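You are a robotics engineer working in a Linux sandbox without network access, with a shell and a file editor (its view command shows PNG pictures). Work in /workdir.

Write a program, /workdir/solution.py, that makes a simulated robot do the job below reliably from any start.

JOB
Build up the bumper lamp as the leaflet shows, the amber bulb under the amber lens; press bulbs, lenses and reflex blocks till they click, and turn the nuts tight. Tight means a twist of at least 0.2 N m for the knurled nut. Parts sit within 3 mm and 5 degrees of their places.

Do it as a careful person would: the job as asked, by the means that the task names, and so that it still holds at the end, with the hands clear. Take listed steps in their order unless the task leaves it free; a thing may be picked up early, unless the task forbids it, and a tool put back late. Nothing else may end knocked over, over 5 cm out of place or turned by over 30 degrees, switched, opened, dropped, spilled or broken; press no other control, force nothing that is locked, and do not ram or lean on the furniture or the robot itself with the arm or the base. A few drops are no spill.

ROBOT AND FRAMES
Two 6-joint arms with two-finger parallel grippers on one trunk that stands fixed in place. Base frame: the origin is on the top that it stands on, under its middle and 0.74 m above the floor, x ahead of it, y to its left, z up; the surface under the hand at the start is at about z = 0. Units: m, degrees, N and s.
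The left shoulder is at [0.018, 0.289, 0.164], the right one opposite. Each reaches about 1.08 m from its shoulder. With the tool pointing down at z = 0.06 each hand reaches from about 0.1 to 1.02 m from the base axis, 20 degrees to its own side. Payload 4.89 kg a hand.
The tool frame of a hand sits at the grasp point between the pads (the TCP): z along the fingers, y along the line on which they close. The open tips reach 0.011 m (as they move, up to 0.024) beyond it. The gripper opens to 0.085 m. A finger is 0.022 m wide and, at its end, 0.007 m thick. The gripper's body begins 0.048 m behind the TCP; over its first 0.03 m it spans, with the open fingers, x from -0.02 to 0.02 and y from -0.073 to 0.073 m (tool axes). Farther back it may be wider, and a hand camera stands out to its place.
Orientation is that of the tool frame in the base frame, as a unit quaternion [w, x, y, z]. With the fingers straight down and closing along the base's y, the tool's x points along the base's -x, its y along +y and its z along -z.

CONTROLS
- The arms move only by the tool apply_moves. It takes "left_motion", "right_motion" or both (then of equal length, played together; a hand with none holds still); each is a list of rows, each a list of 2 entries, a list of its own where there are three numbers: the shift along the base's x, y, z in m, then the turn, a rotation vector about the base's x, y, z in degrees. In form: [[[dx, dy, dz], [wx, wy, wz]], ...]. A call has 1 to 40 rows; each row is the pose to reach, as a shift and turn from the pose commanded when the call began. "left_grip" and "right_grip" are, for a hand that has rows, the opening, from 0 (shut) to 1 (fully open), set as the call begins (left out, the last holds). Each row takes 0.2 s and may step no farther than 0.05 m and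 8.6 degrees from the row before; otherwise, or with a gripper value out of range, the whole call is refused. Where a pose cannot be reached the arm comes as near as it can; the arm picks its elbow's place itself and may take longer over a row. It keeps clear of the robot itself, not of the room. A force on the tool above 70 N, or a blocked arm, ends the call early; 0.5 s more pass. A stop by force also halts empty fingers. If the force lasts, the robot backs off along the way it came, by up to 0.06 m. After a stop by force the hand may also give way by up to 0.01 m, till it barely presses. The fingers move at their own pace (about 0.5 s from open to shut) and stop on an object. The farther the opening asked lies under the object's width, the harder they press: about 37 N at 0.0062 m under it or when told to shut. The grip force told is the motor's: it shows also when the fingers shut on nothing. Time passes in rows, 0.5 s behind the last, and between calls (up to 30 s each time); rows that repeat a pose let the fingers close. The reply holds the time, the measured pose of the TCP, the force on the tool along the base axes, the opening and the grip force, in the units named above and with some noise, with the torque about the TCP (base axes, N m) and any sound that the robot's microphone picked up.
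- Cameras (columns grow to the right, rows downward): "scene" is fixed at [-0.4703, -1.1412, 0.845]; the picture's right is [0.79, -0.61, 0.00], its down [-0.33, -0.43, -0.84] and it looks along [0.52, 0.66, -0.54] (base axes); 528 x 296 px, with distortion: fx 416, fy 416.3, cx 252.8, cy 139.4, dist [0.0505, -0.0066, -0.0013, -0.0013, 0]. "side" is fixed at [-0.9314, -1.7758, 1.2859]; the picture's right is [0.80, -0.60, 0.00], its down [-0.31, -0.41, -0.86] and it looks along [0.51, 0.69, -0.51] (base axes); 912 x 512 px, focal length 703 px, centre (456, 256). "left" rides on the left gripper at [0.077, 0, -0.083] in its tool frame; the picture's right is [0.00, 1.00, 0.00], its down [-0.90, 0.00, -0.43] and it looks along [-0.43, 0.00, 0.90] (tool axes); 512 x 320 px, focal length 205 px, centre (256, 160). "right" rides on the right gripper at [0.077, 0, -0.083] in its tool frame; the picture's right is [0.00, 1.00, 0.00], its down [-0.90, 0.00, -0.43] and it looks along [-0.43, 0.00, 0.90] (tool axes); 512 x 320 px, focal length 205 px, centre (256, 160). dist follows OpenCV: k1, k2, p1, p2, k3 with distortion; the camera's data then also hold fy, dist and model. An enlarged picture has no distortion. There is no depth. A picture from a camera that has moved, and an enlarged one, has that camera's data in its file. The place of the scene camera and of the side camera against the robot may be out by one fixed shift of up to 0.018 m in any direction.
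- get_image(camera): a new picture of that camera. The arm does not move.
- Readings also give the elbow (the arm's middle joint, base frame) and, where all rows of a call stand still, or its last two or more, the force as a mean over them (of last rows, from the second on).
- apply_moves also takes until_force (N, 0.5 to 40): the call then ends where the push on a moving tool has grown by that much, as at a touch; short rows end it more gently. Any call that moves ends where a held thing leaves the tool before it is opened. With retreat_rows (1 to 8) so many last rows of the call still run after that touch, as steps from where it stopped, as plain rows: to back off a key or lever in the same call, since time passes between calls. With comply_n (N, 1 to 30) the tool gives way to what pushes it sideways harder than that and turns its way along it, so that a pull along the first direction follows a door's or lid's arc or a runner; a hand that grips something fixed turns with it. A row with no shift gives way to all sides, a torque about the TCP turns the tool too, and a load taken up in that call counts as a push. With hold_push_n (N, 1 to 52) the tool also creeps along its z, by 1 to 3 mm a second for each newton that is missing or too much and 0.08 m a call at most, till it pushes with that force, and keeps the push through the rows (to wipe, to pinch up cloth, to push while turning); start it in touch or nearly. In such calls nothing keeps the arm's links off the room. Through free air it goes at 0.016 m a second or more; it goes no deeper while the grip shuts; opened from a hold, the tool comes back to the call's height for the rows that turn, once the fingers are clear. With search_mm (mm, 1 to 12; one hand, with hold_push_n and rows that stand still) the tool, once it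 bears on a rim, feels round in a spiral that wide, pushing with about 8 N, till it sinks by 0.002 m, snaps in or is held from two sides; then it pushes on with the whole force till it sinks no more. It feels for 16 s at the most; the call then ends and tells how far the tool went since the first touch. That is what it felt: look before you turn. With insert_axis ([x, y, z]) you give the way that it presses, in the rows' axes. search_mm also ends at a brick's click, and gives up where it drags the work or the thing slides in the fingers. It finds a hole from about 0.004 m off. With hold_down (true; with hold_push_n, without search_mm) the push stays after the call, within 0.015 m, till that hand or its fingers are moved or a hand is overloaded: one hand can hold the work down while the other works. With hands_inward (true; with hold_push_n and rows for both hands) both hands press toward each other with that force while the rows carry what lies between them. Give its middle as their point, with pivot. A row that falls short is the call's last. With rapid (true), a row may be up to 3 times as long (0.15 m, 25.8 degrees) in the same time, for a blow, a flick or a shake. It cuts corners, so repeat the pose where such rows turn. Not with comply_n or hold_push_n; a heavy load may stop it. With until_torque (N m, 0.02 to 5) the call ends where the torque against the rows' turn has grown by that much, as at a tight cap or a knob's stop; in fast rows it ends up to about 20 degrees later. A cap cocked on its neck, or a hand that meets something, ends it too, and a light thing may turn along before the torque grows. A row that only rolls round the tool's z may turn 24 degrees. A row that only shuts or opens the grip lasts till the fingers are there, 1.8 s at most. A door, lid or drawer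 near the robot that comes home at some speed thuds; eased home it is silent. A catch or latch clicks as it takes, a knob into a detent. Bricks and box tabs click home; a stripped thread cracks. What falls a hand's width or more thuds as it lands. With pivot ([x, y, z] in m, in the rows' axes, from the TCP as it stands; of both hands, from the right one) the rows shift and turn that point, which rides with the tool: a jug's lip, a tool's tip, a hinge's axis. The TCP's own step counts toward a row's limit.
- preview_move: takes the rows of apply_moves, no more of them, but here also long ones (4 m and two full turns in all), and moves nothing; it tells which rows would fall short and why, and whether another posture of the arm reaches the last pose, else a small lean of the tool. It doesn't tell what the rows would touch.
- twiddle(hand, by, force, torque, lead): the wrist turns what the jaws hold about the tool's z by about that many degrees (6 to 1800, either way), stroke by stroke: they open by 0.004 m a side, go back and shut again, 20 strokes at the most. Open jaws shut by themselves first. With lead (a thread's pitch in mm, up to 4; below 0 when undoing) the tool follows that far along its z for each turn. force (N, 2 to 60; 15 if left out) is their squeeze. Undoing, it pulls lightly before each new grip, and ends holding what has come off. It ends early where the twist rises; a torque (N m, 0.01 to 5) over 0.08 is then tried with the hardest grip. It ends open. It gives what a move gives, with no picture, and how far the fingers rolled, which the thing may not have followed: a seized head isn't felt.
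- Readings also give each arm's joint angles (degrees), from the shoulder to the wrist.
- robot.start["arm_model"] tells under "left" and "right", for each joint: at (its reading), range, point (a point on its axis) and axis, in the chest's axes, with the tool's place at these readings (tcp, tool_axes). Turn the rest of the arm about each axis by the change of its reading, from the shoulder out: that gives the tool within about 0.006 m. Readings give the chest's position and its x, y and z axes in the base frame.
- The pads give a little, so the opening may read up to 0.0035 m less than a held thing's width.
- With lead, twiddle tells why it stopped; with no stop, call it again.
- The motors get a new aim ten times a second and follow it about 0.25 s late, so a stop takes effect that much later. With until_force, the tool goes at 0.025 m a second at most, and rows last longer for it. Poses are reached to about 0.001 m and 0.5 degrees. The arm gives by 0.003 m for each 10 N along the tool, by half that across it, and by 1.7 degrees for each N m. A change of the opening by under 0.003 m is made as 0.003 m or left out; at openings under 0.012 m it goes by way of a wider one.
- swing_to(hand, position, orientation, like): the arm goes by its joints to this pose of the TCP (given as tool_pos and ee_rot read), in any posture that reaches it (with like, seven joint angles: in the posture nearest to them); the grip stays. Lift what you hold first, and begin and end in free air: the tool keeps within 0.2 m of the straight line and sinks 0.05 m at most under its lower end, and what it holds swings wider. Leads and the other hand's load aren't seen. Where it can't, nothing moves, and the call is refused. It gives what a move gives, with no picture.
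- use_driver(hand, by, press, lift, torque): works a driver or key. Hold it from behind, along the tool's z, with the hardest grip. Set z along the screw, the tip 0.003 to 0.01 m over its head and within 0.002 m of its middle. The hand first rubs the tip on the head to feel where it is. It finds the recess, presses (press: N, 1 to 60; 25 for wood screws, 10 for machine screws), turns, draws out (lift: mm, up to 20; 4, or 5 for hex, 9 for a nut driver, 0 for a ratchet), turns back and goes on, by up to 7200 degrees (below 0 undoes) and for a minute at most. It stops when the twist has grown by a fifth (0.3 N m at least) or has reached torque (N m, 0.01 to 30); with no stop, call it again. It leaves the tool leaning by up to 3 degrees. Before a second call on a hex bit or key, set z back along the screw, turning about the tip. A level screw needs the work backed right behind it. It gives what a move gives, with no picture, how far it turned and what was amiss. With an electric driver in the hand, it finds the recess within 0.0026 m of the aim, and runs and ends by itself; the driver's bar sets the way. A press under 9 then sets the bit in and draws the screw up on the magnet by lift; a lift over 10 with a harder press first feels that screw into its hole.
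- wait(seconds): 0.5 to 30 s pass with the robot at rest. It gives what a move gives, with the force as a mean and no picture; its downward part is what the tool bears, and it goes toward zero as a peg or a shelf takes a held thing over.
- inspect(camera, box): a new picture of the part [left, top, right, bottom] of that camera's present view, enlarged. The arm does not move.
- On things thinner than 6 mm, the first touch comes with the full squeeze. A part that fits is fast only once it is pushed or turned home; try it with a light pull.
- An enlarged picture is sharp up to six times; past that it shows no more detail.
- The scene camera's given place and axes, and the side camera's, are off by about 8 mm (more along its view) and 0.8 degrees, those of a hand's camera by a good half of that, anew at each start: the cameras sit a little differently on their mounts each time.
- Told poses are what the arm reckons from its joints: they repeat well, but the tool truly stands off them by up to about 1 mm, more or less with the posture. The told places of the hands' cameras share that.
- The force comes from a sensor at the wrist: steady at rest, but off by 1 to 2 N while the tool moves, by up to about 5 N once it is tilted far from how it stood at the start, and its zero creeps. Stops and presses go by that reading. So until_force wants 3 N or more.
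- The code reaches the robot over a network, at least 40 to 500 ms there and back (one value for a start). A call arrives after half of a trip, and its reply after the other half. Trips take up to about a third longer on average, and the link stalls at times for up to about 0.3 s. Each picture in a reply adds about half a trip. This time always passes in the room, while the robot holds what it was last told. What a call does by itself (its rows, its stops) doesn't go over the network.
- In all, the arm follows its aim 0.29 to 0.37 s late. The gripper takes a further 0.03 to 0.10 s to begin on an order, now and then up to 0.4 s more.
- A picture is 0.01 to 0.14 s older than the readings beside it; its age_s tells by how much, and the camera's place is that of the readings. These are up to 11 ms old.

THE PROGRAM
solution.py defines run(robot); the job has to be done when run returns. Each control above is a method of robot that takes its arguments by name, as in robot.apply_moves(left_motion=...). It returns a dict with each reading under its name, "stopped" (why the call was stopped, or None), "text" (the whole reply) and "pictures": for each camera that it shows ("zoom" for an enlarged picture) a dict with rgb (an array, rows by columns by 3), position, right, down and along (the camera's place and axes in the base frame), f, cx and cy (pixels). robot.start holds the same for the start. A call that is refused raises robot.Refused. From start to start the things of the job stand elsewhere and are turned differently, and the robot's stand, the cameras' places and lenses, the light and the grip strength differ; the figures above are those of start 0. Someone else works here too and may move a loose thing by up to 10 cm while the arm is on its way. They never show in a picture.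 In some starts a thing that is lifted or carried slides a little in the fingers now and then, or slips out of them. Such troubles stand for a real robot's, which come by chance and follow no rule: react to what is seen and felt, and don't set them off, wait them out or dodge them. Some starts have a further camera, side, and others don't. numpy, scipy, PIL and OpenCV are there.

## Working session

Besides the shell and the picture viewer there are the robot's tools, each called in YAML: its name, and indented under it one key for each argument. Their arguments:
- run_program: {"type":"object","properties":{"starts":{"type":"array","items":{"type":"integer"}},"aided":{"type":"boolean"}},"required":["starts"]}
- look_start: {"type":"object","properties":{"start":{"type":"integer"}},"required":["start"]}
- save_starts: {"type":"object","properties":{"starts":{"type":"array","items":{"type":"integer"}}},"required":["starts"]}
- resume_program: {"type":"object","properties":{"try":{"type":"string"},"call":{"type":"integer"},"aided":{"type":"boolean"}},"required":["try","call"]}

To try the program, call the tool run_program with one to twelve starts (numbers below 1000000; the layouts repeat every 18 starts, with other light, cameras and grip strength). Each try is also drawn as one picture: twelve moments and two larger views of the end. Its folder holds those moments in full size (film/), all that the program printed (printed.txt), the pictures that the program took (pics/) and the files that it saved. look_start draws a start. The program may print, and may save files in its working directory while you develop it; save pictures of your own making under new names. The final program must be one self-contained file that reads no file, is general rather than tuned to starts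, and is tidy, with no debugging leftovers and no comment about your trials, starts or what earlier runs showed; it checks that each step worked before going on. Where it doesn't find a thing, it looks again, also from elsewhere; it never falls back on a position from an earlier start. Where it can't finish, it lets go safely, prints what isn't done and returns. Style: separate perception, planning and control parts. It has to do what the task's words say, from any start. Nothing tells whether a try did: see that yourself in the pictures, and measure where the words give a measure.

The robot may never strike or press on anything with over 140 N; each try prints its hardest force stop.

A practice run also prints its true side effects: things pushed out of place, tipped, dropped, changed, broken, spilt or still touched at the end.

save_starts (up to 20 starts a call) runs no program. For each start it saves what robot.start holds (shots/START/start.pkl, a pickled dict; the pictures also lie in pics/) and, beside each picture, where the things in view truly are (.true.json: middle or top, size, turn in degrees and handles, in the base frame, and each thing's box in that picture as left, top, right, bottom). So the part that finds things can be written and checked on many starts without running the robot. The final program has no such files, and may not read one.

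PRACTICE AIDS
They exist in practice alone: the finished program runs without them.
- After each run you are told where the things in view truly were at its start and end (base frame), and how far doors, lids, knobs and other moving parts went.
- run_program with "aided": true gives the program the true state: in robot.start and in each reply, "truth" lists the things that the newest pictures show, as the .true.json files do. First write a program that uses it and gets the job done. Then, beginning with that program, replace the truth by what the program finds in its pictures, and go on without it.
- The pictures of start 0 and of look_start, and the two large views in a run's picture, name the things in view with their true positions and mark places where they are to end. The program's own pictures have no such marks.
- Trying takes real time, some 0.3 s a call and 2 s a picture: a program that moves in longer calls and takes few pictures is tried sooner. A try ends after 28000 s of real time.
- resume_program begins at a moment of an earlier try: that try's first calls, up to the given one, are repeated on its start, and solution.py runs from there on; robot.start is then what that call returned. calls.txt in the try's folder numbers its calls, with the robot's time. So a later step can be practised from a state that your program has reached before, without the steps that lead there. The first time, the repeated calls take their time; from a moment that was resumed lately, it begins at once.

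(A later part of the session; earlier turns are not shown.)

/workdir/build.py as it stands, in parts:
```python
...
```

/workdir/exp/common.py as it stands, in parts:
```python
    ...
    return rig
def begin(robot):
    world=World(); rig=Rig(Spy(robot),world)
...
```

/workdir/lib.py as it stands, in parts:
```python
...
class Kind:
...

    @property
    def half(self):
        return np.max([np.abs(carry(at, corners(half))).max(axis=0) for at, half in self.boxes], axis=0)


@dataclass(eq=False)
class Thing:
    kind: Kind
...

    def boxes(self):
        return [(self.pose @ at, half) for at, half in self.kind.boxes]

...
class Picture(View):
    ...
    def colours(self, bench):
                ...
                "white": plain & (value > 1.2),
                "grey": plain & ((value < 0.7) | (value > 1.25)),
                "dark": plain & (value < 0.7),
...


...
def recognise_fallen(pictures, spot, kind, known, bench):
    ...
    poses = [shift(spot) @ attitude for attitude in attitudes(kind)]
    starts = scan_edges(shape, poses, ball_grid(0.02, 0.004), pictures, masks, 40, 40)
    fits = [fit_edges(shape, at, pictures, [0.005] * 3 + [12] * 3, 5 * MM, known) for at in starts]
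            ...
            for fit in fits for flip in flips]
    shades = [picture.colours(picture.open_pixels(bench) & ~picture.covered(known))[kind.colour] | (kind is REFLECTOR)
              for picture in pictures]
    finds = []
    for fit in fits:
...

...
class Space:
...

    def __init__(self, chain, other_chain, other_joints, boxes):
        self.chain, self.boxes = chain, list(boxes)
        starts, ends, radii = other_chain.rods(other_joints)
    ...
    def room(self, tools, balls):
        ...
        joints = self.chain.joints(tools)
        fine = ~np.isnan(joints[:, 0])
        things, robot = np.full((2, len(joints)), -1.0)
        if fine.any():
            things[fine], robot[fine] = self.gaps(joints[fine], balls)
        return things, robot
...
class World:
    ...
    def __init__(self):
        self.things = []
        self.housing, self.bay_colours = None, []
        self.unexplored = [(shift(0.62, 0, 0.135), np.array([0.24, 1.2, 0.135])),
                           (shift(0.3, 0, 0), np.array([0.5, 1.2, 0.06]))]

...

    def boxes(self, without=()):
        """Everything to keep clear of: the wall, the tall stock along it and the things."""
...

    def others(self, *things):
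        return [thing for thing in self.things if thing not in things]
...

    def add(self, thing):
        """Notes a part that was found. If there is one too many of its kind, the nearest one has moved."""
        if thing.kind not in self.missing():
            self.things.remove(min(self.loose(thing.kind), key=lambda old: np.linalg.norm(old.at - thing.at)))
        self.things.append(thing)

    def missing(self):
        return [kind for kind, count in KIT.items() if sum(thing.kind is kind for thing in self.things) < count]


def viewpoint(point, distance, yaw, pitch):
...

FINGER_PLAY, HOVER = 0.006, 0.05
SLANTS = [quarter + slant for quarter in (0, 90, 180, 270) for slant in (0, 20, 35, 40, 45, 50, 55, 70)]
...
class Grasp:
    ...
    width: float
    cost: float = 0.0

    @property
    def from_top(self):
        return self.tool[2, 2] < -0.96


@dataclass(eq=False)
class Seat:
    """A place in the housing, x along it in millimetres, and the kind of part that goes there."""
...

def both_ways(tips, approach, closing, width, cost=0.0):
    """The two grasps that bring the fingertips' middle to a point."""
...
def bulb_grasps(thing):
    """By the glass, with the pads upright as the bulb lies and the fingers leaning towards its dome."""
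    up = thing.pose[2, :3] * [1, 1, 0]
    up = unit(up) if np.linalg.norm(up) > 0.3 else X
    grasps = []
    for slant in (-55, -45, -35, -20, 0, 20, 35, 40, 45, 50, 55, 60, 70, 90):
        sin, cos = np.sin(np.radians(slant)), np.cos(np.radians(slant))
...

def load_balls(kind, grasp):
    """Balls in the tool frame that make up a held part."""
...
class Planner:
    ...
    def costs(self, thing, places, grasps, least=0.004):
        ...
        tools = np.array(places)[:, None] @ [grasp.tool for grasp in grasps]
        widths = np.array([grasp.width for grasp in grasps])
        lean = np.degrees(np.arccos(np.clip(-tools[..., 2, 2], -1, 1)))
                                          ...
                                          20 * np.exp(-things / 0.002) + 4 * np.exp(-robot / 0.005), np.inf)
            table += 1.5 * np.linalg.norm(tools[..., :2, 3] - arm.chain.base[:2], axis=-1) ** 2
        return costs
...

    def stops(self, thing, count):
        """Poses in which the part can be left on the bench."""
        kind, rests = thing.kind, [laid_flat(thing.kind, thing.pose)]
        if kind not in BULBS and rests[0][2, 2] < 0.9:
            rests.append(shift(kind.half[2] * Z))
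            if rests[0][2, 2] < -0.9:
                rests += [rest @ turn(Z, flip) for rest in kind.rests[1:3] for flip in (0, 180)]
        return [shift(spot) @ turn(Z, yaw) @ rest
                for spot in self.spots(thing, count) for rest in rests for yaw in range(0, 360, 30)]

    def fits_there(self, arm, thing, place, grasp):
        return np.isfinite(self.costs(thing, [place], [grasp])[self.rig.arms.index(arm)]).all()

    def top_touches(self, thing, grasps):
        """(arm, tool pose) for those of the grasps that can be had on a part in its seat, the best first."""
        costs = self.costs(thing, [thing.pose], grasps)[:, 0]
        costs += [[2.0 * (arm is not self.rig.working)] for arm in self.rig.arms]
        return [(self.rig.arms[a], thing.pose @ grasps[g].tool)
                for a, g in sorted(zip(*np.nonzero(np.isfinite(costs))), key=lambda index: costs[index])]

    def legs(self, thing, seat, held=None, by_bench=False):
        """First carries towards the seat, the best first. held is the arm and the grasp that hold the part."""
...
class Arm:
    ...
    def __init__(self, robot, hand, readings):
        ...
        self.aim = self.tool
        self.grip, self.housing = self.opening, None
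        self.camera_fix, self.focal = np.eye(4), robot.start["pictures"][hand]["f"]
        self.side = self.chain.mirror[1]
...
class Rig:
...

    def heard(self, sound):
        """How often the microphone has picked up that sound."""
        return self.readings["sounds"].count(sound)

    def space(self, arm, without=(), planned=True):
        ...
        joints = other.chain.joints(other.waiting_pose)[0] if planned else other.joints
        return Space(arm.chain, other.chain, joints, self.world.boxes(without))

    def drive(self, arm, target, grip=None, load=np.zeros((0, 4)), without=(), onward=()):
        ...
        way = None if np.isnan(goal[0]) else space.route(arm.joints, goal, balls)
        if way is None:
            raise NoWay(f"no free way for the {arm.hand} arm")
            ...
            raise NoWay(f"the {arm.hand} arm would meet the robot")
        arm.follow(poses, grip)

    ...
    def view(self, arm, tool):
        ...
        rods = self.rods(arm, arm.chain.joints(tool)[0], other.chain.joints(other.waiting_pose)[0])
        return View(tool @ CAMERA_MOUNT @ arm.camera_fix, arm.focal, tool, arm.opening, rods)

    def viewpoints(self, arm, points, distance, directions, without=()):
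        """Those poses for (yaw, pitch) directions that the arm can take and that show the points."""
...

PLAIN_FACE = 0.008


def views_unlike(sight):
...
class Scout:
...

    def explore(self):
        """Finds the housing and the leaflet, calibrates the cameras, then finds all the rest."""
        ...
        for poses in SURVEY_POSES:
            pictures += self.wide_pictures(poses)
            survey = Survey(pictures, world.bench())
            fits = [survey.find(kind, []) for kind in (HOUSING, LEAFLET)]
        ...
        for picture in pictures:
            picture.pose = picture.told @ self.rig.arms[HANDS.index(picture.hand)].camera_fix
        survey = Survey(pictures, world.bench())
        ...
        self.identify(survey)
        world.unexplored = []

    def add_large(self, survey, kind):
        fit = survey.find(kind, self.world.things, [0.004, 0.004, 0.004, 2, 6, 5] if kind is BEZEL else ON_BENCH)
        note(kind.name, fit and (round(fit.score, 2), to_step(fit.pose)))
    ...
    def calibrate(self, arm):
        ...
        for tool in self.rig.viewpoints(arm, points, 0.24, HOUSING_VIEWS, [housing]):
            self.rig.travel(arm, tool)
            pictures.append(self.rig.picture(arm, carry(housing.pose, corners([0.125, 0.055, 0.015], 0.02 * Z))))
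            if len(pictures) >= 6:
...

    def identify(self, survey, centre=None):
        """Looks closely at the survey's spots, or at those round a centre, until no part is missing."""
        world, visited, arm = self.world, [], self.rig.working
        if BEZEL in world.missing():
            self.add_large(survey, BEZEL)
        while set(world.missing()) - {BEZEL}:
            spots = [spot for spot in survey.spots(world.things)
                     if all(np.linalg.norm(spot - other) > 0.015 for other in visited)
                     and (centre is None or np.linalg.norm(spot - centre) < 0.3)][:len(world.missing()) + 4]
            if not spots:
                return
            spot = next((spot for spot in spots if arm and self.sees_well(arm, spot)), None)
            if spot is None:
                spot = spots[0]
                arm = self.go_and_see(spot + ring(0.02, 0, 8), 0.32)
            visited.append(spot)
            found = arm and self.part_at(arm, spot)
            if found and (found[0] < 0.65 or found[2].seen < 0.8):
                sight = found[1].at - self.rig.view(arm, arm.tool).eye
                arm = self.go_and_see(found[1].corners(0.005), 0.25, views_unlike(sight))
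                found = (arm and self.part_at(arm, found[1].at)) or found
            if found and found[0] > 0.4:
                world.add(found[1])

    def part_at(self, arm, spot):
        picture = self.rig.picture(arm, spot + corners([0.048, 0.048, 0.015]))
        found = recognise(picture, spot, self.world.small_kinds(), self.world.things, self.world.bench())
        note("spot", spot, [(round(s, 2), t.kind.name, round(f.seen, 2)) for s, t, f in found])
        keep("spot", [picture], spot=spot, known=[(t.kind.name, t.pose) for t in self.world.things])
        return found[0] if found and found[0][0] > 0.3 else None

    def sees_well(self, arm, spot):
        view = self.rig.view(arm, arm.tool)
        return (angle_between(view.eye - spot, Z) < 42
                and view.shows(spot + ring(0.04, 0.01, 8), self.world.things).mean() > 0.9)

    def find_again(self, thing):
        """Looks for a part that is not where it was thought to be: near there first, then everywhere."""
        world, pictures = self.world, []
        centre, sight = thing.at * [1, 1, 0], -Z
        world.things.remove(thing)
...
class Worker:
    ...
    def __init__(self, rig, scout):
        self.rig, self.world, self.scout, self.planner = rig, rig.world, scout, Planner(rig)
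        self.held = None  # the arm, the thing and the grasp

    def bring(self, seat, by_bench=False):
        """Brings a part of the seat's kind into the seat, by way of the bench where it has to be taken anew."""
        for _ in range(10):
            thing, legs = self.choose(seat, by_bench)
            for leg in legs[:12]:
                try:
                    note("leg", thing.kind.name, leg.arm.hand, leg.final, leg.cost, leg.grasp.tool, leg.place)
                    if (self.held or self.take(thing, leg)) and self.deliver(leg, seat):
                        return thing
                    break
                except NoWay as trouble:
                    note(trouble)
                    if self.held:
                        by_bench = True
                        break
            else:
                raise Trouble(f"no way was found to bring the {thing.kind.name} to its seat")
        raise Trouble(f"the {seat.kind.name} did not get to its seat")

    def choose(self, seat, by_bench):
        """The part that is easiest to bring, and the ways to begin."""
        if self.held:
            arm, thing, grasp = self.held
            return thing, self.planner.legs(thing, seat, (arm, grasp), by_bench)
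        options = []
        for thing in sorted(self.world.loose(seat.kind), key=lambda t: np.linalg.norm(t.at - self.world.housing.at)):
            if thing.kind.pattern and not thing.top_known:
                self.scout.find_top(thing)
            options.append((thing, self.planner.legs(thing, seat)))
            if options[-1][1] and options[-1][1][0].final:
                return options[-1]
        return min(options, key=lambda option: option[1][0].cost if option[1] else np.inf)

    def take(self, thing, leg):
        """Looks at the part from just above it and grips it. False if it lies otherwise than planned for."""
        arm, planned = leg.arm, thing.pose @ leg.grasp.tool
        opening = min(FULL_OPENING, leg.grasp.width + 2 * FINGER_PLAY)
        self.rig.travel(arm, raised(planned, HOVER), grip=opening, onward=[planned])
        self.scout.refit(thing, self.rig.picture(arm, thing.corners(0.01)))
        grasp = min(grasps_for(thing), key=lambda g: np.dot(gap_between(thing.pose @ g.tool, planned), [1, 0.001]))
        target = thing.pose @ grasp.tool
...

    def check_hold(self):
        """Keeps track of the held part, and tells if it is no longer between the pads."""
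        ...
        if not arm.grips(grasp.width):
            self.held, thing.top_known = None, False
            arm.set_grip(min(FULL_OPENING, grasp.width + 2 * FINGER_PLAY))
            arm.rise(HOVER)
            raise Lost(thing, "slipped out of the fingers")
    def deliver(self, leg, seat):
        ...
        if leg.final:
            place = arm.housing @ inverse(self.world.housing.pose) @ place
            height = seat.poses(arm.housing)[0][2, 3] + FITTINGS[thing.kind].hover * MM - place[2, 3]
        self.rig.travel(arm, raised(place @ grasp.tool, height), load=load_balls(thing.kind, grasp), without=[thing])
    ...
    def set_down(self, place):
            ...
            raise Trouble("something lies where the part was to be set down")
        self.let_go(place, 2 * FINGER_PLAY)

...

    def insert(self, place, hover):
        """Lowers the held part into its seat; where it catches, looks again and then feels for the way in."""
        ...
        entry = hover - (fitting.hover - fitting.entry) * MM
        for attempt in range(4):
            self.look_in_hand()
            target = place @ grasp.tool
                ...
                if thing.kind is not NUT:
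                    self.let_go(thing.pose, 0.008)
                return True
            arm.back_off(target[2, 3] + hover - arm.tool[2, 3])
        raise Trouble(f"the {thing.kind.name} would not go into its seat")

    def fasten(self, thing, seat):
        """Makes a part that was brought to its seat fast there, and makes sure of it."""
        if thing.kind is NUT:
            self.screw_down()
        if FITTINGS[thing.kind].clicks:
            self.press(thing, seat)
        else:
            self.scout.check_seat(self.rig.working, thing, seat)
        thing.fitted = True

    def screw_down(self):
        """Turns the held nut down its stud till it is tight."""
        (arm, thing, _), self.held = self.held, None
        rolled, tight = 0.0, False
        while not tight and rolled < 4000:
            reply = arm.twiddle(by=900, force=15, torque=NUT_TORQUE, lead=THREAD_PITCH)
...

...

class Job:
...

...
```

```bash
cd /workdir; cat > tmp/edit.py <<'EOF'
def sub(path, old, new, count=1):
    path='/workdir/'+path
    t=open(path).read()
    assert old in t, (path, old[:80])
    open(path,'w').write(t.replace(old,new,count))
def between(path, start, end, new):
    path='/workdir/'+path
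    t=open(path).read(); a=t.index(start); b=t.index(end,a) if end else len(t)
    open(path,'w').write(t[:a]+new+t[b:])
EOF
cd tmp; python3 - <<'EOF'
from edit import *
# ---- picture colours
sub('src/20_picture.py','''                "grey": plain''','''                "pale": plain & (value > 0.6),
                "grey": plain''')
sub('src/30_find.py','''    shades = [picture.colours(picture.open_pixels(bench) & ~picture.covered(known))[kind.colour] | (kind is REFLECTOR)
              for picture in pictures]
''','''    colour = "pale" if kind.colour == "white" else kind.colour
    shades = [picture.colours(picture.open_pixels(bench) & ~picture.covered(known))[colour] | (kind is REFLECTOR)
              for picture in pictures]
''')
sub('src/30_find.py','ball_grid(0.02, 0.004)','ball_grid(0.024, 0.004)')

# ---- space
sub('src/45_space.py','''    def __init__(self, chain, other_chain, other_joints, boxes):
        self.chain, self.boxes = chain, list(boxes)''','''    def __init__(self, chain, other_chain, other_joints, boxes, barred):
        self.chain, self.boxes, self.barred = chain, list(boxes), barred''')
sub('src/45_space.py','''        fine = ~np.isnan(joints[:, 0])
''','''        fine = ~np.isnan(joints[:, 0])
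        for posture in self.barred:
            fine &= np.any(np.abs(joints - posture) > [2, 2, 2, 2, 2, 50], axis=1)
''')

# ---- world
between('src/50_world.py','    def add(self, thing):','    def missing(','''    def add(self, thing):
        """Notes a part that was found. If it is one too many of its kind, one that lay near there has moved."""
        if thing.kind not in self.missing():
            old = min(self.loose(thing.kind), key=lambda old: np.linalg.norm(old.at - thing.at))
            if np.linalg.norm(old.at - thing.at) > 0.16:
                return
            self.things.remove(old)
        self.things.append(thing)

''')
between('src/50_world.py','    def boxes(self, without=()):','    def others(','''    def walls(self):
        """The wall behind the bench and the tall stock along it."""
        wall = shift(0.66, 0, 0) @ turn(Z, 90) if self.housing is None else self.housing.pose @ shift(0, -0.46, 0)
        return [(wall @ shift(0, -0.1, 0), np.array([1.2, 0.1, 0.62])), (wall, np.array([1.2, 0.082, 0.21]))]

    def in_stock(self, point):
        return min(box_distance(point, box) for box in self.walls()) < 0.01

    def boxes(self, without=()):
        """Everything to keep clear of."""
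        return self.walls() + self.unexplored + [box for thing in self.others(*without) for box in thing.boxes()]

''')

# ---- grasps
G='src/55_grasp.py'
sub(G,'FINGER_PLAY, HOVER = 0.006, 0.05','FINGER_PLAY, TIGHT_PLAY, HOVER = 0.006, 0.003, 0.05')
sub(G,'''    cost: float = 0.0

    @property
    def from_top''','''    cost: float = 0.0
    play: float = FINGER_PLAY

    @property
    def opening(self):
        return min(FULL_OPENING, self.width + 2 * self.play)

    @property
    def from_top''')
sub(G,'''def both_ways(''','''def withdrawn(tools, distance):
    """Tool poses moved off a part: as nearly upwards as the pads' faces allow."""
    closing, out = tools[..., :3, 1], np.array(tools)
    out[..., :3, 3] += distance * unit(Z - closing * closing[..., 2:])
    return out


def both_ways(''')
sub(G,'''    up = thing.pose[2, :3] * [1, 1, 0]
    up = unit(up) if np.linalg.norm(up) > 0.3 else X
    grasps = []
''','''    up, grasps = upper_side(thing.pose), []
''')
sub(G,'''    up = thing.pose[2, :3] * [1, 1, 0]
    grasps = []
    for across in [unit(up)] if np.linalg.norm(up) > 0.5 else ring(1, 0, 12):''','''    grasps = []
    for across in ring(1, 0, 12) if abs(thing.pose[2, 2]) > 0.96 else [upper_side(thing.pose)]:''')
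sub(G,'''def load_balls(''','''def tight_grasps(thing):
    """Shallower and off-centre grasps with little play, for a part that lies close to other things."""
    size = np.median(thing.kind.half)
    offsets = [(0, 0), (0, 0.35)] + [(side, back) for side in (-0.45, 0.45) for back in (0, 0.35)]
    return [Grasp(grasp.tool @ shift(side * size, 0, -back * size), grasp.width, grasp.cost + 3 + abs(side) + 2 * back,
                  TIGHT_PLAY)
            for grasp in grasps_for(thing) if (thing.pose @ grasp.tool)[2, 2] < -0.45 for side, back in offsets]


def load_balls(''')
between(G,'        widths = np.array([grasp.width','            table += 1.5','''        openings = np.array([grasp.opening for grasp in grasps])
        lean, list_ = np.degrees(np.arccos(np.clip(-tools[..., 2, 2], -1, 1))), np.abs(tools[..., 2, 1])
        own = (lean / 45) ** 2 + 10 * list_ ** 2 + [grasp.cost for grasp in grasps]
        costs = np.tile(np.where((lean < 62) & (list_ < 0.75), own, np.inf), (2, 1, 1))
        for arm, table in zip(self.rig.arms, costs):
            space = self.rig.space(arm, [thing])
            for opening, height in itertools.product(np.unique(openings), (0.003, HOVER)):
                balls = hand_balls(opening)
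                balls[balls[:, 3] > 0.005, 3] += 0.003
                chosen = np.isfinite(table) & (openings == opening)
                things, robot = space.room(withdrawn(tools[chosen], height), balls)
                table[chosen] += np.where((things > 0) & (robot > least),
                                          20 * np.exp(-things / 0.002) + 4 * np.exp(-robot / 0.005), np.inf)
'''.replace('list_','tip'))
between(G,'    def stops(self, thing, count):','    def fits_there(','''    def stops(self, thing, count):
        """Poses in which the part can be left on the bench."""
        kind, rests = thing.kind, [laid_flat(thing.kind, thing.pose)]
        if kind not in BULBS and rests[0][2, 2] < 0.9:
            rests.append(shift(kind.half[2] * Z))
        if kind not in BULBS and (thing.pose[2, 2] < -0.5 or np.abs(thing.pose[2, :3]).max() < 0.9):
            rests += [rest @ turn(Z, flip) for rest in kind.rests[1:3] for flip in (0, 180)]
        return [shift(spot) @ turn(Z, yaw) @ rest
                for spot in self.spots(thing, count) for rest in rests for yaw in range(0, 360, 30)]

    def leg_to_bench(self, arm, thing, grasp):
        """The easiest carry that gets a held part out of the hand."""
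        stops = self.stops(thing, 5)
        costs = self.costs(thing, stops, [grasp])[self.rig.arms.index(arm), :, 0] if stops else [np.inf]
        if np.isinf(min(costs)):
            raise NoWay(f"there is no room for the {thing.kind.name}")
        return Leg(arm, grasp, stops[np.argmin(costs)], False, min(costs))

''')
between(G,'    def legs(self, thing, seat',None,'''    def best_leg(self, thing, seat, held=None, by_bench=False):
        """The first carry of the best way to the seat, or None. held is the arm and the grasp that hold the part."""
        if held:
            first = np.array([[0.0 if arm is held[0] else np.inf] for arm in self.rig.arms])
            return self._best_leg(thing, seat, [held[1]], first, by_bench)
        legs = []
        for grasps in (grasps_for(thing), tight_grasps(thing)):
            if grasps and all(leg.cost > 3 * self.EXTRA_CARRY for leg in legs):
                first = self.costs(thing, [thing.pose], grasps, -0.025)[:, 0]
                first += low_camera(thing.pose @ [grasp.tool for grasp in grasps])
                chosen = np.argsort(first.min(axis=0))[:min(200, np.isfinite(first).any(axis=0).sum())]
                leg = len(chosen) and self._best_leg(thing, seat, [grasps[g] for g in chosen], first[:, chosen], by_bench)
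                legs += [leg] if leg else []
        return min(legs, key=lambda leg: leg.cost, default=None)

    def _best_leg(self, thing, seat, starts, first, by_bench):
        """first holds the cost for each arm of having the part in each of the starting grasps."""
        places, extra = map(list, zip(*seat.goals(self.world.housing.pose)))
        seat_count = len(places)

        def seating(grasps):
            costs = self.costs(thing, places[:seat_count], grasps) + np.array(extra)[:, None]
            return costs + [0 if grasp.from_top or thing.kind in BULBS else np.inf for grasp in grasps]

        totals = direct = first[:, None] + seating(starts) + (np.inf if by_bench else 0)
        for count, enough in ((2, self.DEAR_CARRY), (5, np.inf)):
            if totals.min() < enough or not (stops := self.stops(thing, count)):
                break
            grasps = grasps_for(thing)
            there, final = self.costs(thing, stops, grasps), seating(grasps).min(axis=1, keepdims=True)
            taking = there + low_camera(np.array(stops)[:, None] @ [grasp.tool for grasp in grasps])
            detour = np.linalg.norm(np.array(stops)[:, :3, 3] - thing.at, axis=1) + self.EXTRA_CARRY
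            onward = final
            for _ in range(3):
                rest = (taking + onward).min(axis=(0, 2)) + detour
                onward = np.minimum(final, (there + rest[:, None]).min(axis=1, keepdims=True))
            places = places[:seat_count] + stops
            totals = np.concatenate([direct, first[:, None] + self.costs(thing, stops, starts) + rest[:, None]], axis=1)
        a, p, g = np.unravel_index(np.argmin(totals), totals.shape)
        return Leg(self.rig.arms[a], starts[g], places[p], p < seat_count, totals.min()) if totals.min() < np.inf else None
''')

# ---- control
sub('src/60_control.py','''        self.grip, self.housing = self.opening, None
''','''        self.grip, self.housing = self.opening, None  # the housing's pose as this arm's camera sees it
        self.barred = []  # postures to which no way was found
''')
R='src/65_rig.py'
sub(R,'''    def heard(self, sound):
        """How often the microphone has picked up that sound."""
        return self.readings["sounds"].count(sound)
''','''    def clicks(self):
        """How many parts have been heard to snap in, less those heard to pop out."""
        return self.readings["sounds"].count("snap") - self.readings["sounds"].count("pop")

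    def as_seen_by(self, arm, at):
        """A pose at the housing, allowing for how that arm stands off its readings there."""
        return arm.housing @ inverse(self.world.housing.pose) @ at
''')
sub(R,'self.world.boxes(without))','self.world.boxes(without), arm.barred)')
between(R,'        if way is None:','        arm.follow(poses, grip)','''        poses = way and arm.along(way)
        close = space.room([target, *onward], balls)[1].min() < 0.007
        if way is None or (close and not arm.in_reach(poses + list(onward))):
            arm.barred.append(arm.chain.joints([target, *onward][-1 if way else 0])[0])
            raise NoWay(f"no free way for the {arm.hand} arm")
''')
sub(R,'''arm.camera_fix, arm.focal, tool, arm.opening, rods)

    def viewpoints''','''arm.camera_fix, arm.focal, tool, FULL_OPENING, rods)

    def viewpoints''')

# ---- scout
S='src/70_scout.py'
between(S,'\n\nPLAIN_FACE','    def explore(','''PLAIN_FACE, PATTERNED_FACE = 0.008, 0.02


def views_unlike(sights):
    """The directions to look from, those first that differ from the earlier lines of sight."""
    def likeness(direction):
        other = turn(Z, direction[0])[:3, :3] @ turn(Y, -direction[1])[:3, :3] @ -Z
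        return -min([30] + [angle_between(other, sight) for sight in sights])

    return sorted(ALL_ROUND, key=likeness)


class Scout:
    """Looks about with the hands' cameras and keeps the world up to date."""

    def __init__(self, rig):
        self.rig, self.world = rig, rig.world

    def wide_pictures(self, stations):
        """Wide pictures from those of the (arm, tool pose) stations that can be reached."""
        pictures = []
        for arm, tool in sorted(stations, key=lambda s: -gap_between(s[0].tool, s[0].waiting_pose)[0]):
            try:
                self.rig.travel(arm, tool, grip=FULL_OPENING)
            except Trouble:
                continue
            pictures.append(self.rig.picture(arm))
        return pictures

    def survey_pictures(self, poses):
        return self.wide_pictures([(arm, arm.mirrored(*values)) for arm in self.rig.arms for values in poses])

''')
sub(S,'pictures += self.wide_pictures(poses)\n            survey','pictures += self.survey_pictures(poses)\n            survey')
sub(S,'self.rig.arms[HANDS.index(picture.hand)].camera_fix','self.rig.arm_of(picture).camera_fix')
sub(R,'''    def clicks(self):''','''    def arm_of(self, picture):
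        return self.arms[HANDS.index(picture.hand)]

    def clicks(self):''')
sub(S,'''        world.unexplored = []

''','''        world.unexplored = []
        world.first_pictures, world.first_things = pictures, [Thing(thing.kind, thing.pose) for thing in world.things]

''')
sub('src/50_world.py','''        self.housing, self.bay_colours = None, []
''','''        self.housing, self.bay_colours = None, []
        self.first_pictures, self.first_things = [], []  # how it all looked and lay before the work began
''')
sub(S,'''                    self.rig.travel(arm, tool)
                    return arm''','''                    self.rig.travel(arm, tool, grip=FULL_OPENING)
                    return arm''')
between(S,'    def identify(self',None,'''    def identify(self, survey, centre=None):
        """Looks closely at the survey's spots, or at those round a centre, until no part is missing."""
        world, visited = self.world, []
        if BEZEL in world.missing():
            self.add_large(survey, BEZEL)
        while set(world.missing()) - {BEZEL}:
            spots = [spot for spot in survey.spots(world.things)
                     if not world.in_stock(spot) and all(np.linalg.norm(spot - other) > 0.015 for other in visited)
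                     and (centre is None or np.linalg.norm(spot - centre) < 0.16)][:len(world.missing()) + 4]
            if not spots:
                return
            visited.append(next((spot for spot in spots if self.sees_well(spot)), spots[0]))
            self.examine(visited[-1])

    def sees_well(self, spot):
        arm = self.rig.working
        view = self.rig.view(arm, arm.tool)
        return (angle_between(view.eye - spot, Z) < 42 and arm.opening > FULL_OPENING - 0.005
                and view.shows(spot + ring(0.04, 0.01, 8), self.world.things).mean() > 0.9)

    def examine(self, spot, sought=None):
        """Notes the part that lies at a spot. Where one look leaves doubt, or a kind is sought, it looks again."""
        world, pictures, kind = self.world, [], sought
        for distance, enough in ((0.32, 0.65), (0.25, 0.55), (0.25, 0.55)):
            directions = views_unlike([spot - picture.eye for picture in pictures])
            in_view = not pictures and self.sees_well(spot)
            if not in_view and not self.go_and_see(spot + ring(0.012, 0.008, 8), distance, directions):
                break
            pictures.append(self.rig.picture(self.rig.working, spot + corners([0.048, 0.048, 0.015])))
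            find = recognise(pictures[-1], spot, world.small_kinds(), world.things, world.bench())
            note("spot", spot, find and (find.thing.kind.name, find.likeness, find.seen, find.thing.pose))
            keep("spot", pictures[-1:], spot=spot, sought=sought and sought.name, known=[(t.kind.name, t.pose) for t in world.things])
            if find and find.likeness > enough and find.seen > 0.75:
                return world.add(find.thing)
            if find and find.likeness > (0.5 if sought else 0.33):
                spot, kind = find.thing.at, sought or find.thing.kind
            if kind is None:
                return
        find = len(pictures) > 1 and recognise_fallen(pictures, spot, kind, world.things, world.bench())
        note("fallen", find and (find.thing.kind.name, find.likeness, find.seen, find.thing.pose))
        if find and find.likeness > 0.5:
            world.add(find.thing)

    def find_again(self, thing):
        """Looks for a part that is not where it was thought to be: near there first, then everywhere."""
        world, kind = self.world, thing.kind
        world.things.remove(thing)
        centre = on_top(thing.at, world.things) + 0.012 * Z
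        if self.go_and_see(centre + ring(0.03, 0.02, 8), 0.36):
            self.identify(Survey([self.rig.picture(self.rig.working)], world.bench()), centre)
        if kind in world.missing():
            self.search_changes(kind, centre)

    def search_changes(self, kind, centre):
        """Takes the first wide pictures anew, those nearest to a place first, and looks where they have changed."""
        world, pictures, visited = self.world, [], []
        order = sorted(world.first_pictures, key=lambda p: angle_between(centre - p.eye, p.pose[:3, 2] - Z)
                       + 40 * (1 - p.shows(centre + ring(0.05, 0, 12)).mean()))
        for group in (order[:3], order[3:]):
            pictures += self.wide_pictures([(self.rig.arm_of(picture), picture.tool) for picture in group])
            earlier = [min(order, key=lambda old: np.dot(gap_between(old.pose, p.pose), [1, 0.01])) for p in pictures]
            spots = Survey(pictures, world.bench()).new_spots(kind, world.things, earlier, world.first_things)
            note("changes", spots)
            keep("change", pictures + earlier, kind=kind.name, centre=centre, known=[(t.kind.name, t.pose) for t in world.things], then=[(t.kind.name, t.pose) for t in world.first_things])
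            for spot in spots[:3] + [centre]:
                if not world.in_stock(spot) and all(np.linalg.norm(spot - other) > 0.012 for other in visited):
                    visited.append(spot)
                    self.examine(spot, kind)
                if kind not in world.missing():
                    return

    def search_bench(self, kind):
        pictures = []
        for poses in SURVEY_POSES:
            pictures += self.survey_pictures(poses)
            self.identify(Survey(pictures, self.world.bench()))
            if kind not in self.world.missing():
                return

    def find_top(self, thing):
        """Tells a part's top from its bottom by the pattern on it, and turns its pose to match."""
        ripples = {}
        for end in (1, -1):
            facing = end * thing.pose[:3, 2]
            if facing[2] < -0.5 or ripples.get(1, 0) > PATTERNED_FACE:
                continue
            yaw = np.degrees(np.arctan2(-facing[1], -facing[0]))
            sideways = [(yaw + side, pitch) for side in (0, 25, -25, 45, -45) for pitch in (45, 35)]
            face = face_points(thing, end, 0.008).reshape(-1, 3)
            if self.go_and_see(face, 0.2, ALL_ROUND if facing[2] > 0.5 else sideways, [thing]):
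                picture = self.rig.picture(self.rig.working, thing.corners(0.012))
                self.refit(thing, picture)
                ripples[end] = ripple(picture, thing, end)
                note("ripple", thing.kind.name, end, ripples[end])
                keep("end", [picture], kind=thing.kind.name, at=thing.pose, e=end)
        if ripples.get(-1, PLAIN_FACE) > ripples.get(1, PLAIN_FACE):
            thing.pose = thing.pose @ turn(Y, 180)
        thing.top_known = bool(ripples)

    def refit(self, thing, picture):
        """Takes the pose of a loose part from a new picture."""
        kind, others = thing.kind, self.world.others(thing)
        fit = settled_fit(kind, thing.pose, [picture], others)
        if fit.score < 0.65:
            poses = [nudge(thing.pose, np.r_[0, 0, 0, yaw * Z]) for yaw in range(-15, 16, 5)]
            starts = scan_edges(kind.shape, poses, level_grid(0.01, 0.0015), [picture], [picture.open_pixels()], 2)
            fit = best_fit([fit] + [settled_fit(kind, at, [picture], others) for at in starts])
        keep("refit", [picture], kind=thing.kind.name, at=fit.pose, start=thing.pose, known=[(t.kind.name, t.pose) for t in others])
        note("refit", thing.kind.name, fit.score, fit.seen, step_between(thing.pose, fit.pose))
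        if fit.score < 0.45:
            raise Lost(thing, "is not where it was")
        thing.pose = fit.pose

    def check_seat(self, thing):
        """Makes sure by a picture that a part which was left in its seat stands there."""
        arm = self.rig.working
        home = self.rig.as_seen_by(arm, thing.pose)
        picture = self.rig.picture(arm, thing.corners(0.012))
        others = [other for other in self.world.others(thing) if other.fitted or other.kind is HOUSING]
        fit = fit_edges(thing.kind.shape.in_any_light(), home, [picture], [0.0015, 0.0015, 0.002, 3, 3, 3], 3 * MM, others)
        keep("seated", [picture], kind=thing.kind.name, at=fit.pose, start=home, known=[(t.kind.name, t.pose) for t in others])
        note("seated", fit.score, fit.seen, step_between(home, fit.pose))
        far, angle = gap_between(home, fit.pose)
        if fit.score < 0.4 or far > 0.007 or angle > 8:
            raise Lost(thing, "does not stand in its seat")
''')

# ---- worker
W='src/80_work.py'
between(W,'    def bring(self','    def check_hold(','''    def bring(self, seat, by_bench=False):
        """Brings a part of the seat's kind into the seat, by way of the bench where it has to be taken anew."""
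        for _ in range(25):
            thing, leg = self.choose(seat, by_bench)
            note("leg", thing.kind.name, leg and (leg.arm.hand, leg.final, leg.cost, leg.grasp.play, leg.grasp.tool, leg.place))
            try:
                if leg is None and self.held:
                    self.put_away()
                elif leg is None:
                    raise Lost(thing, "lies where no grasp was found for it")
                elif (self.held or self.take(thing, leg)) and self.deliver(leg, seat):
                    return thing
            except NoWay as trouble:
                note(trouble)
                continue
            by_bench = by_bench and bool(self.held)
        raise Trouble(f"the {seat.kind.name} did not get to its seat")

    def choose(self, seat, by_bench):
        """The part that is easiest to bring, and the carry to begin with."""
        if self.held:
            arm, thing, grasp = self.held
            return thing, self.planner.best_leg(thing, seat, (arm, grasp), by_bench or thing.in_doubt)
        options = []
        for thing in sorted(self.world.loose(seat.kind), key=lambda t: np.linalg.norm(t.at - self.world.housing.at)):
            if thing.in_doubt:
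                self.scout.find_top(thing)
            leg = self.planner.best_leg(thing, seat, by_bench=thing.in_doubt)
            if (leg and leg.final) or box_distance(thing.at, self.world.over_housing()) < 0:
                return thing, leg
            options.append((thing, leg))
        return min(options, key=lambda option: option[1].cost if option[1] else np.inf)

    def take(self, thing, leg):
        """Looks at the part from just above it and grips it. False if it lies otherwise than planned for."""
        arm, planned = leg.arm, thing.pose @ leg.grasp.tool
        self.rig.travel(arm, withdrawn(planned, HOVER), grip=leg.grasp.opening, onward=[planned])
        self.scout.refit(thing, self.rig.picture(arm, thing.corners(0.01)))
        grasps = tight_grasps(thing) if leg.grasp.play == TIGHT_PLAY else grasps_for(thing)
        grasp = min(grasps, key=lambda g: np.dot(gap_between(thing.pose @ g.tool, planned), [1, 0.001]))
        target = thing.pose @ grasp.tool
        far, angle = gap_between(target, planned)
        if far > 0.7 * grasp.play or angle > 6:
            return False
        arm.go(arm.aim_for(withdrawn(target, 0.035)))
        touched = arm.feel(target, 6, 0.005)
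        note("down", touched, step_between(target, arm.tool))
        if touched and arm.tool[2, 3] > target[2, 3] + 0.003:
            arm.go(withdrawn(arm.aim, HOVER))
            raise Lost(thing, "could not be reached: the fingers met something")
        arm.set_grip(max(0.0, grasp.width - FIRM_SQUEEZE))
        note("shut", arm.opening, grasp.width)
        if not arm.grips(grasp.width):
            arm.set_grip(grasp.opening)
            arm.go(withdrawn(arm.aim, HOVER))
            raise Lost(thing, "was not gripped as planned")
        self.held = arm, thing, dataclasses.replace(grasp, cost=0.0)
        arm.rise(HOVER)
        return True

''')
sub('src/00_head.py','import functools\n','import dataclasses\nimport functools\n')
sub(W,'''            self.held, thing.top_known = None, False
            arm.set_grip(min(FULL_OPENING, grasp.width + 2 * FINGER_PLAY))
''','''            self.held = None
            arm.set_grip(grasp.opening)
''')
sub(W,'''            place = arm.housing @ inverse(self.world.housing.pose) @ place
''','''            place = self.rig.as_seen_by(arm, place)
''')
between(W,'''        self.let_go(place, 2 * FINGER_PLAY)''','    def insert(','''        self.let_go(place, grasp.opening)

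    def let_go(self, place, opening):
        arm, thing, _ = self.held
        self.held, thing.pose = None, place
        arm.set_grip(opening)
        arm.rise(HOVER)

    def put_away(self):
        """Leaves the held part on a free spot of the bench, or else on what is right under it."""
        arm, thing, grasp = self.held
        try:
            self.deliver(self.planner.leg_to_bench(arm, thing, grasp), None)
        except NoWay:
            arm.feel(raised(arm.tool, -thing.at[2]), 4, 0.003)
            self.let_go(arm.tool @ inverse(grasp.tool), grasp.opening)

''')
sub(W,'''        for attempt in range(4):
            self.look_in_hand()''','''        self.clicks_before = self.rig.clicks()
        for attempt in range(4):
            self.look_in_hand()''')
sub(W,'''        self.held = None  # the arm, the thing and the grasp
''','''        self.held = None  # the arm, the thing and the grasp
        self.clicks_before = 0
''')
sub(W,'self.let_go(thing.pose, 0.008)','self.let_go(thing.pose, min(grasp.opening, grasp.width + 0.008))')
sub(W,'''        raise Trouble(f"the {thing.kind.name} would not go into its seat")''','''        thing.top_known = False
        raise Stuck(f"the {thing.kind.name} would not go into its seat")''')
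between(W,'    def fasten(',None,'''    def fasten(self, thing, seat):
        """Makes a part that was brought to its seat fast there, and makes sure of it."""
        thing.pose = min(seat.poses(self.world.housing.pose), key=lambda home: gap_between(home, thing.pose)[1])
        if thing.kind is NUT:
            self.screw_down()
        elif not FITTINGS[thing.kind].clicks:
            self.scout.check_seat(thing)
        elif not self.press(thing, self.clicks_before + 1):
            raise Lost(thing, "did not click")
        thing.fitted = True

    def screw_down(self):
        """Turns the held nut down its stud till it is tight."""
        (arm, thing, grasp), self.held = self.held, None
        rolled, tight = 0.0, False
        while not tight and rolled < 4000:
            reply = arm.twiddle(by=900, force=15, torque=NUT_TORQUE, lead=THREAD_PITCH)
            note("twiddle", reply["stopped"], reply["fingers rolled"], arm.tool)
            rolled += max(300.0, abs(reply["fingers rolled"]))
            tight = "torque asked for" in str(reply["stopped"])
        down = (arm.tool @ inverse(grasp.tool))[2, 3] < thing.at[2] + 0.0045
        if tight and not down:
            arm.twiddle(by=-min(1800, rolled + 500), force=30, lead=-THREAD_PITCH)
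            arm.set_grip(grasp.opening)
        arm.rise(HOVER)
        if not (tight and down):
            raise Lost(thing, "did not run down its stud till tight")

    def press(self, thing, clicks):
        """Presses on a part's top with the shut fingertips, harder and harder, till there are that many clicks."""
        arm, tool = self.reach_top(thing)
        self.scout.check_seat(thing)
        arm.go(arm.aim_for(raised(tool, 0.014)))
        arm.feel(raised(tool, -0.004), 4, 0.0015)
        note("touch", step_between(tool, arm.tool))
        if -0.003 < arm.tool[2, 3] - tool[2, 3] < 0.0045:
            for force in (25, 40):
                if self.rig.clicks() < clicks:
                    arm.feel(raised(tool, -0.02), force, 0.001)
                    note("press", force, step_between(tool, arm.tool), self.rig.clicks() - clicks)
            if self.rig.clicks() < clicks:
                arm.play([arm.aim] * 15, hold_push_n=52)
                note("press", 52, step_between(tool, arm.tool), self.rig.clicks() - clicks)
        arm.back_off(HOVER)
        return self.rig.clicks() >= clicks

    def reach_top(self, thing):
        """Takes shut fingers to above a part in its seat. Returns the arm and the pose at which they touch it."""
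        for arm, tool in self.planner.top_touches(thing):
            tool = self.rig.as_seen_by(arm, tool)
            try:
                self.rig.travel(arm, raised(tool, 0.04), grip=0.0)
                return arm, tool
            except NoWay:
                continue
        raise NoWay(f"the {thing.kind.name} cannot be reached from above")

    def press_loosened(self):
        """If a part has been heard to pop out, presses the fitted ones again until it is back in."""
        pressed = [thing for thing in self.world.things if thing.fitted and FITTINGS[thing.kind].clicks]
        for thing in sorted(pressed, key=lambda thing: np.linalg.norm(thing.at - self.rig.working.tool[:3, 3])):
            if self.rig.clicks() < len(pressed) and self.planner.top_touches(thing):
                self.press(thing, len(pressed))
        if self.rig.clicks() < len(pressed):
            raise Trouble("a part has popped out and could not be pressed in again")
''')
between(G,'    def top_touches(','        costs += [[2.0','''    def top_touches(self, thing):
        """(arm, tool pose) for the ways to put shut fingertips on a part in its seat, the best first."""
        top = thing.kind.half[2] * Z
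        grasps = [grasp for closing in ring(1, 0, 8)[:4] for grasp in both_ways(top, -Z, closing, 0.0)]
        costs = self.costs(thing, [thing.pose], grasps)[:, 0]
''')
sub('src/10_shape.py','''    def boxes(self):
        return [(self.pose @ at''','''    @property
    def in_doubt(self):
        """Whether it is still open which end is the top."""
        return bool(self.kind.pattern) and not self.top_known

    def boxes(self):
        return [(self.pose @ at''')
sub('src/50_world.py','''    def walls(self):''','''    def over_housing(self):
        return self.housing.pose, np.array([0.19, 0.05, 0.15])

    def walls(self):''')
between('src/90_job.py','class Job:',None,'''class Job:
    def __init__(self, rig):
        self.rig, self.world, self.scout = rig, rig.world, Scout(rig)
        self.worker = Worker(rig, self.scout)

    def begin(self):
        for arm in self.rig.arms:
            arm.rise(max(0.0, 0.35 - arm.tool[2, 3]))
        self.scout.explore()

    def fill(self, seat):
        """Fits a part into the seat, mending what goes wrong on the way."""
        trouble = None
        for _ in range(10):
            try:
                if self.worker.held:
                    self.worker.check_hold()
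                if isinstance(trouble, Lost):
                    self.scout.find_again(trouble.thing)
                if seat.kind in self.world.missing() and (trouble or not self.world.loose(seat.kind)):
                    self.scout.search_bench(seat.kind)
                if not self.world.loose(seat.kind):
                    break
                return self.worker.fasten(self.worker.bring(seat, isinstance(trouble, Stuck)), seat)
            except Trouble as latest:
                print(f"While fitting the {seat.kind.name}: {latest}.")
                note("TROUBLE", latest)
                trouble = latest
        found = self.world.loose(seat.kind)
        raise Trouble(f"the {seat.kind.name} could not be {'fitted' if found else 'found'}")

    def finish(self):
        """Empties the hands and takes them away from the work."""
        steps = [self.worker.put_away] if self.worker.held else []
        arms = sorted(self.rig.arms, key=lambda arm: arm is not self.rig.working)
        for step in steps + [functools.partial(self.rig.stand_aside, arm) for arm in arms]:
            try:
                step()
            except Trouble as trouble:
                print(f"While clearing the hands: {trouble}.")


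def run(robot):
    job, seats = Job(Rig(robot, World())), None
    try:
        job.begin()
        seats = seats_in_order(job.world.bay_colours)
        while seats:
            job.fill(seats[0])
            seats.pop(0)
            job.worker.press_loosened()
        print("The lamp is built up.")
    except (Trouble, robot.Refused) as trouble:
        left = "everything" if seats is None else ", ".join(seat.kind.name for seat in seats)
        print(f"Stopped: {trouble}. Not fitted: {left or 'nothing'}.")
    job.finish()
''')
EOF
cd ..; python3 build.py lib; python3 -c "import lib"; python3 -m pyflakes lib.py 2>&1 | grep -v "'note'\|'keep'" | head
```

```text
python3.13: No module named pyflakes
```

```bash
cd /workdir/tmp; python3 - <<'EOF'
from edit import *
S='src/70_scout.py'
sub(S,'''        if kind in world.missing():
            self.search_changes(kind, centre)
''','''        self.search(kind, centre)

    def search(self, kind, centre):
        if kind in self.world.missing():
            self.search_changes(kind, centre)
        if kind in self.world.missing():
            self.search_bench(kind)
''')
sub('src/90_job.py','''                if seat.kind in self.world.missing() and (trouble or not self.world.loose(seat.kind)):
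                    self.scout.search_bench(seat.kind)
''','''                if not self.world.loose(seat.kind):
                    self.scout.search(seat.kind, seat.poses(self.world.housing.pose)[0][:3, 3])
''')
t=open('/workdir/exp/common.py').read()
t=t[:t.index('def begin(robot)')]+'''_run,_fill,_begin=run,Job.fill,Job.begin
def _fill2(self,seat):
    note('=====',seat.kind.name,seat.x); _fill(self,seat); save_state(self.rig)
def _begin2(self):
    _begin(self); save_state(self.rig)
Job.fill,Job.begin=_fill2,_begin2
def carry_on(rig):
    job=Job(rig); w=rig.world
    for seat in seats_in_order(w.bay_colours)[sum(t.fitted for t in w.things):]: job.fill(seat)
    job.finish()
def run(robot):
    try: _run(Spy(robot)); note('END')
    finally: dump(KEPT,'kept.pkl')
'''
open('/workdir/exp/common.py','w').write(t)
t=open('plantest.py').read()
t=t[:t.index('def seats(w,k,x)')]+'''def plan_all(rig):
    w=rig.world; pl=Planner(rig); line=[]
    for seat in seats_in_order(['white','red','amber']):
        k=seat.kind; txt=k.name[:7]+':'
        if not w.loose(k): continue
        t=min(w.loose(k),key=lambda t:np.linalg.norm(t.at-w.housing.at))
        for n in range(5):
            leg=pl.best_leg(t,seat)
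            if not leg: txt+='FAIL(%.2f,%.2f)'%tuple(t.at[:2]); break
            l1=angle_between((t.pose@leg.grasp.tool)[:3,2],-Z); l2=angle_between((leg.place@leg.grasp.tool)[:3,2],-Z)
            txt+='%s%s%.0f/%.0f(%.0f)'%(leg.arm.hand[0].upper(),'t'*(leg.grasp.play<0.005),l1,l2,leg.cost)
            t.pose=leg.place
            if leg.final: break
        t.pose=seat.poses(w.housing.pose)[0]; t.fitted=True; line.append(txt)
    return ' '.join(line)
if __name__=='__main__':
  for s in ([int(a) for a in sys.argv[2:]] or W):
    t0=time.time(); line=plan_all(make(s,int(sys.argv[1])))
    print(s,'%.0fs'%(time.time()-t0),line,flush=True)
'''
open('plantest.py','w').write(t)
EOF
cd ..; python3 build.py lib; cd tmp; (timeout 550 python3 plantest.py 0 2 10 11 15 16 31 > p1.txt 2>&1 &) ; timeout 550 python3 plantest.py 0 4 50 6 7 8 9; cat p1.txt
```

```text
4 24s reflect:L35/35(12)L0/0(1) reflect:L0/0(12) reflect:L0/0(0) clear b:L0/0(13)L50/40(3) clear b:L45/45(26)R55/35(4) amber b:L50/40(4) white l:R50/40(12)L0/0(0) red len:R45/45(12)R0/0(1) amber l:R45/45(12)L0/0(1) reflex :R0/0(2) reflex :R0/0(1) bezel:L9/0(2) nut:R0/0(1) nut:L0/0(1)
50 27s reflect:R0/0(1) reflect:L0/0(1) reflect:R0/0(2) clear b:L35/55(4) clear b:L0/0(13)L50/40(4) amber b:R45/45(4) white l:R20/20(21)R45/45(11)R0/0(0) red len:R0/0(20)R50/40(11)R0/0(0) amber l:R35/35(24)L40/50(12)L0/0(1) reflex :L0/0(2) reflex :L35/35(14)R0/0(1) bezel:R2/0(6) nut:L0/0(2) nut:R0/0(1)
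6 29s reflect:L45/45(12)L0/0(0) reflect:L20/20(10)L0/0(0) reflect:L0/0(0) clear b:L35/55(4) clear b:L0/0(14)R50/40(5) amber b:L35/35(15)L55/35(3) white l:R40/50(12)R0/0(1) red len:R0/0(21)R45/45(12)L0/0(1) amber l:R45/45(12)L0/0(1) reflex :L20/20(12)L0/0(1) reflex :L0/0(1) bezel:L2/0(2) nut:R0/0(1) nut:L0/0(2)
7 19s reflect:R0/0(1) reflect:R0/0(1) reflect:L0/0(0) clear b:R35/55(5) clear b:L35/55(9) amber b:L0/0(14)L50/40(3) white l:L0/0(22)R50/40(11)R0/0(0) red len:R35/55(13)R0/0(0) amber l:R45/45(12)R0/0(1) reflex :L0/0(2) reflex :R0/0(1) bezel:R11/0(4) nut:L0/0(2) nut:R0/0(1)
8 27s reflect:R0/0(1) reflect:R0/0(1) reflect:L0/0(1) clear b:R40/50(19) clear b:L35/35(25)L45/45(4) amber b:L50/40(3) white l:R35/55(13)R0/0(0) red len:R45/45(12)R0/0(0) amber l:R20/20(21)R45/45(11)R0/0(0) reflex :L45/45(19)R0/0(1) reflex :R35/35(12)R0/0(1) bezel:R0/0(2) nut:L0/0(3) nut:R20/20(13)R0/0(1)
9 26s reflect:L0/0(5) reflect:R0/0(1) reflect:R0/0(1) clear b:R40/50(5) clear b:R50/40(4) amber b:R35/55(5) white l:R50/40(13)R0/0(2) red len:R45/45(12)R0/0(0) amber l:R20/20(21)R45/45(11)R0/0(0) reflex :R0/0(11)L0/0(2) reflex :R35/35(11)R0/0(1) bezel:R0/0(2) nut:R0/0(12)L0/0(2) nut:R0/0(1)
2 33s reflect:L20/20(10)L0/0(0) reflect:L0/0(0) reflect:L0/0(10)R0/0(1) clear b:L50/40(3) clear b:L45/45(3) amber b:L55/35(3) white l:R0/0(21)L55/35(12)L0/0(1) red len:R45/45(12)L0/0(1) amber l:R40/50(12)R0/0(1) reflex :L20/20(11)L0/0(1) reflex :R0/0(2) bezel:L0/0(2) nut:L0/0(1) nut:L0/0(12)R0/0(2)
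10 22s reflect:R0/0(1) reflect:R0/0(1) reflect:R35/35(13)L0/0(1) clear b:R60/30(7) clear b:L0/0(13)L50/40(4) amber b:L35/55(4) white l:R45/45(11)R0/0(0) red len:R35/55(14)R0/0(1) amber l:R20/20(21)R45/45(11)R0/0(0) reflex :R35/35(12)R0/0(1) reflex :R0/0(1) bezel:R13/0(5) nut:R0/0(1) nut:R0/0(12)
11 29s reflect:R0/0(1) reflect:L0/0(1) reflect:R0/0(1) clear b:R45/45(4) clear b:R50/40(5) amber b:L55/35(4) white l:R45/45(11)R0/0(0) red len:R0/0(20)R45/45(11)R0/0(0) amber l:R40/40(22)R45/45(11)R0/0(0) reflex :L0/0(2) reflex :R20/20(11)R0/0(1) bezel:R0/0(2) nut:R0/0(1) nut:R20/20(12)R0/0(1)
15 42s reflect:L0/0(2) reflect:R20/20(11)R0/0(1) reflect:R0/0(1) clear b:R50/40(4) clear b:R45/45(7) amber b:L0/0(13)R55/35(4) white l:R0/0(21)R45/45(13)R0/0(2) red len:R35/35(23)L45/45(12)R0/0(0) amber l:R0/0(21)R45/45(12)R0/0(0) reflex :R0/0(11)L0/0(2) reflex :R0/0(1) bezel:R0/0(4) nut:R0/0(12)L0/0(2) nut:R20/20(11)R0/0(1)
16 17s reflect:R0/0(1) reflect:R0/0(1) reflect:L0/0(0) clear b:R40/50(5) clear b:L20/20(14)L50/40(3) amber b:L40/50(6) white l:L40/50(13)R0/0(1) red len:L50/40(13)L0/0(0) amber l:R45/45(12)R0/0(1) reflex :L0/0(2) reflex :L0/0(1) bezel:L0/0(2) nut:R0/0(6) nut:R0/0(1)
```

```bash
cd /workdir; cat >> exp/common.py <<'EOF'
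def true_near(at):
    tr=TRUTH[0]
    if not tr: return None
    ts=tr['things'] if isinstance(tr,dict) else tr
    t=min(ts,key=lambda t:np.linalg.norm(np.array(t['centre'])-at))
    return t['name'],(at-t['centre'])*1000,t.get('yaw'),t.get('tilt')
_add=World.add
def _add2(self,thing):
    note('ADD',thing.kind.name,thing.pose,thing.pose[2,:3],true_near(thing.at)); _add(self,thing)
World.add=_add2
EOF
cat > exp/drop.py <<'EOF'
import random
RNG=random.Random(); DROPS={}
P_DROP,MAX_DROPS=0.9,1
_deliver=Worker.deliver
def _deliver2(self,leg,seat):
    arm,thing,grasp=self.held
    key=seat and (seat.kind.name,seat.x)
    if not(seat and leg.final and DROPS.get(key,0)<MAX_DROPS and RNG.random()<P_DROP and thing.kind is not BEZEL): return _deliver(self,leg,seat)
    DROPS[key]=DROPS.get(key,0)+1
    def follow(poses,grip=None):
        del arm.follow
        k=max(1,len(poses)-RNG.choice([0,0,1,1,2,3]))
        arm.follow(poses[:k],grip)
        arm.go(shift(RNG.gauss(0,.008),RNG.gauss(0,.008),0.003)@arm.aim)
        note('DROP',thing.kind.name,arm.tool@inverse(grasp.tool))
        arm.set_grip(grasp.width+0.008)
        raise Trouble('let go on purpose')
    arm.follow=follow
    try: return _deliver(self,leg,seat)
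    finally: arm.__dict__.pop('follow',None)
Worker.deliver=_deliver2
EOF
python3 build.py exp/common.py exp/drop.py
```

```text
(no output)
```

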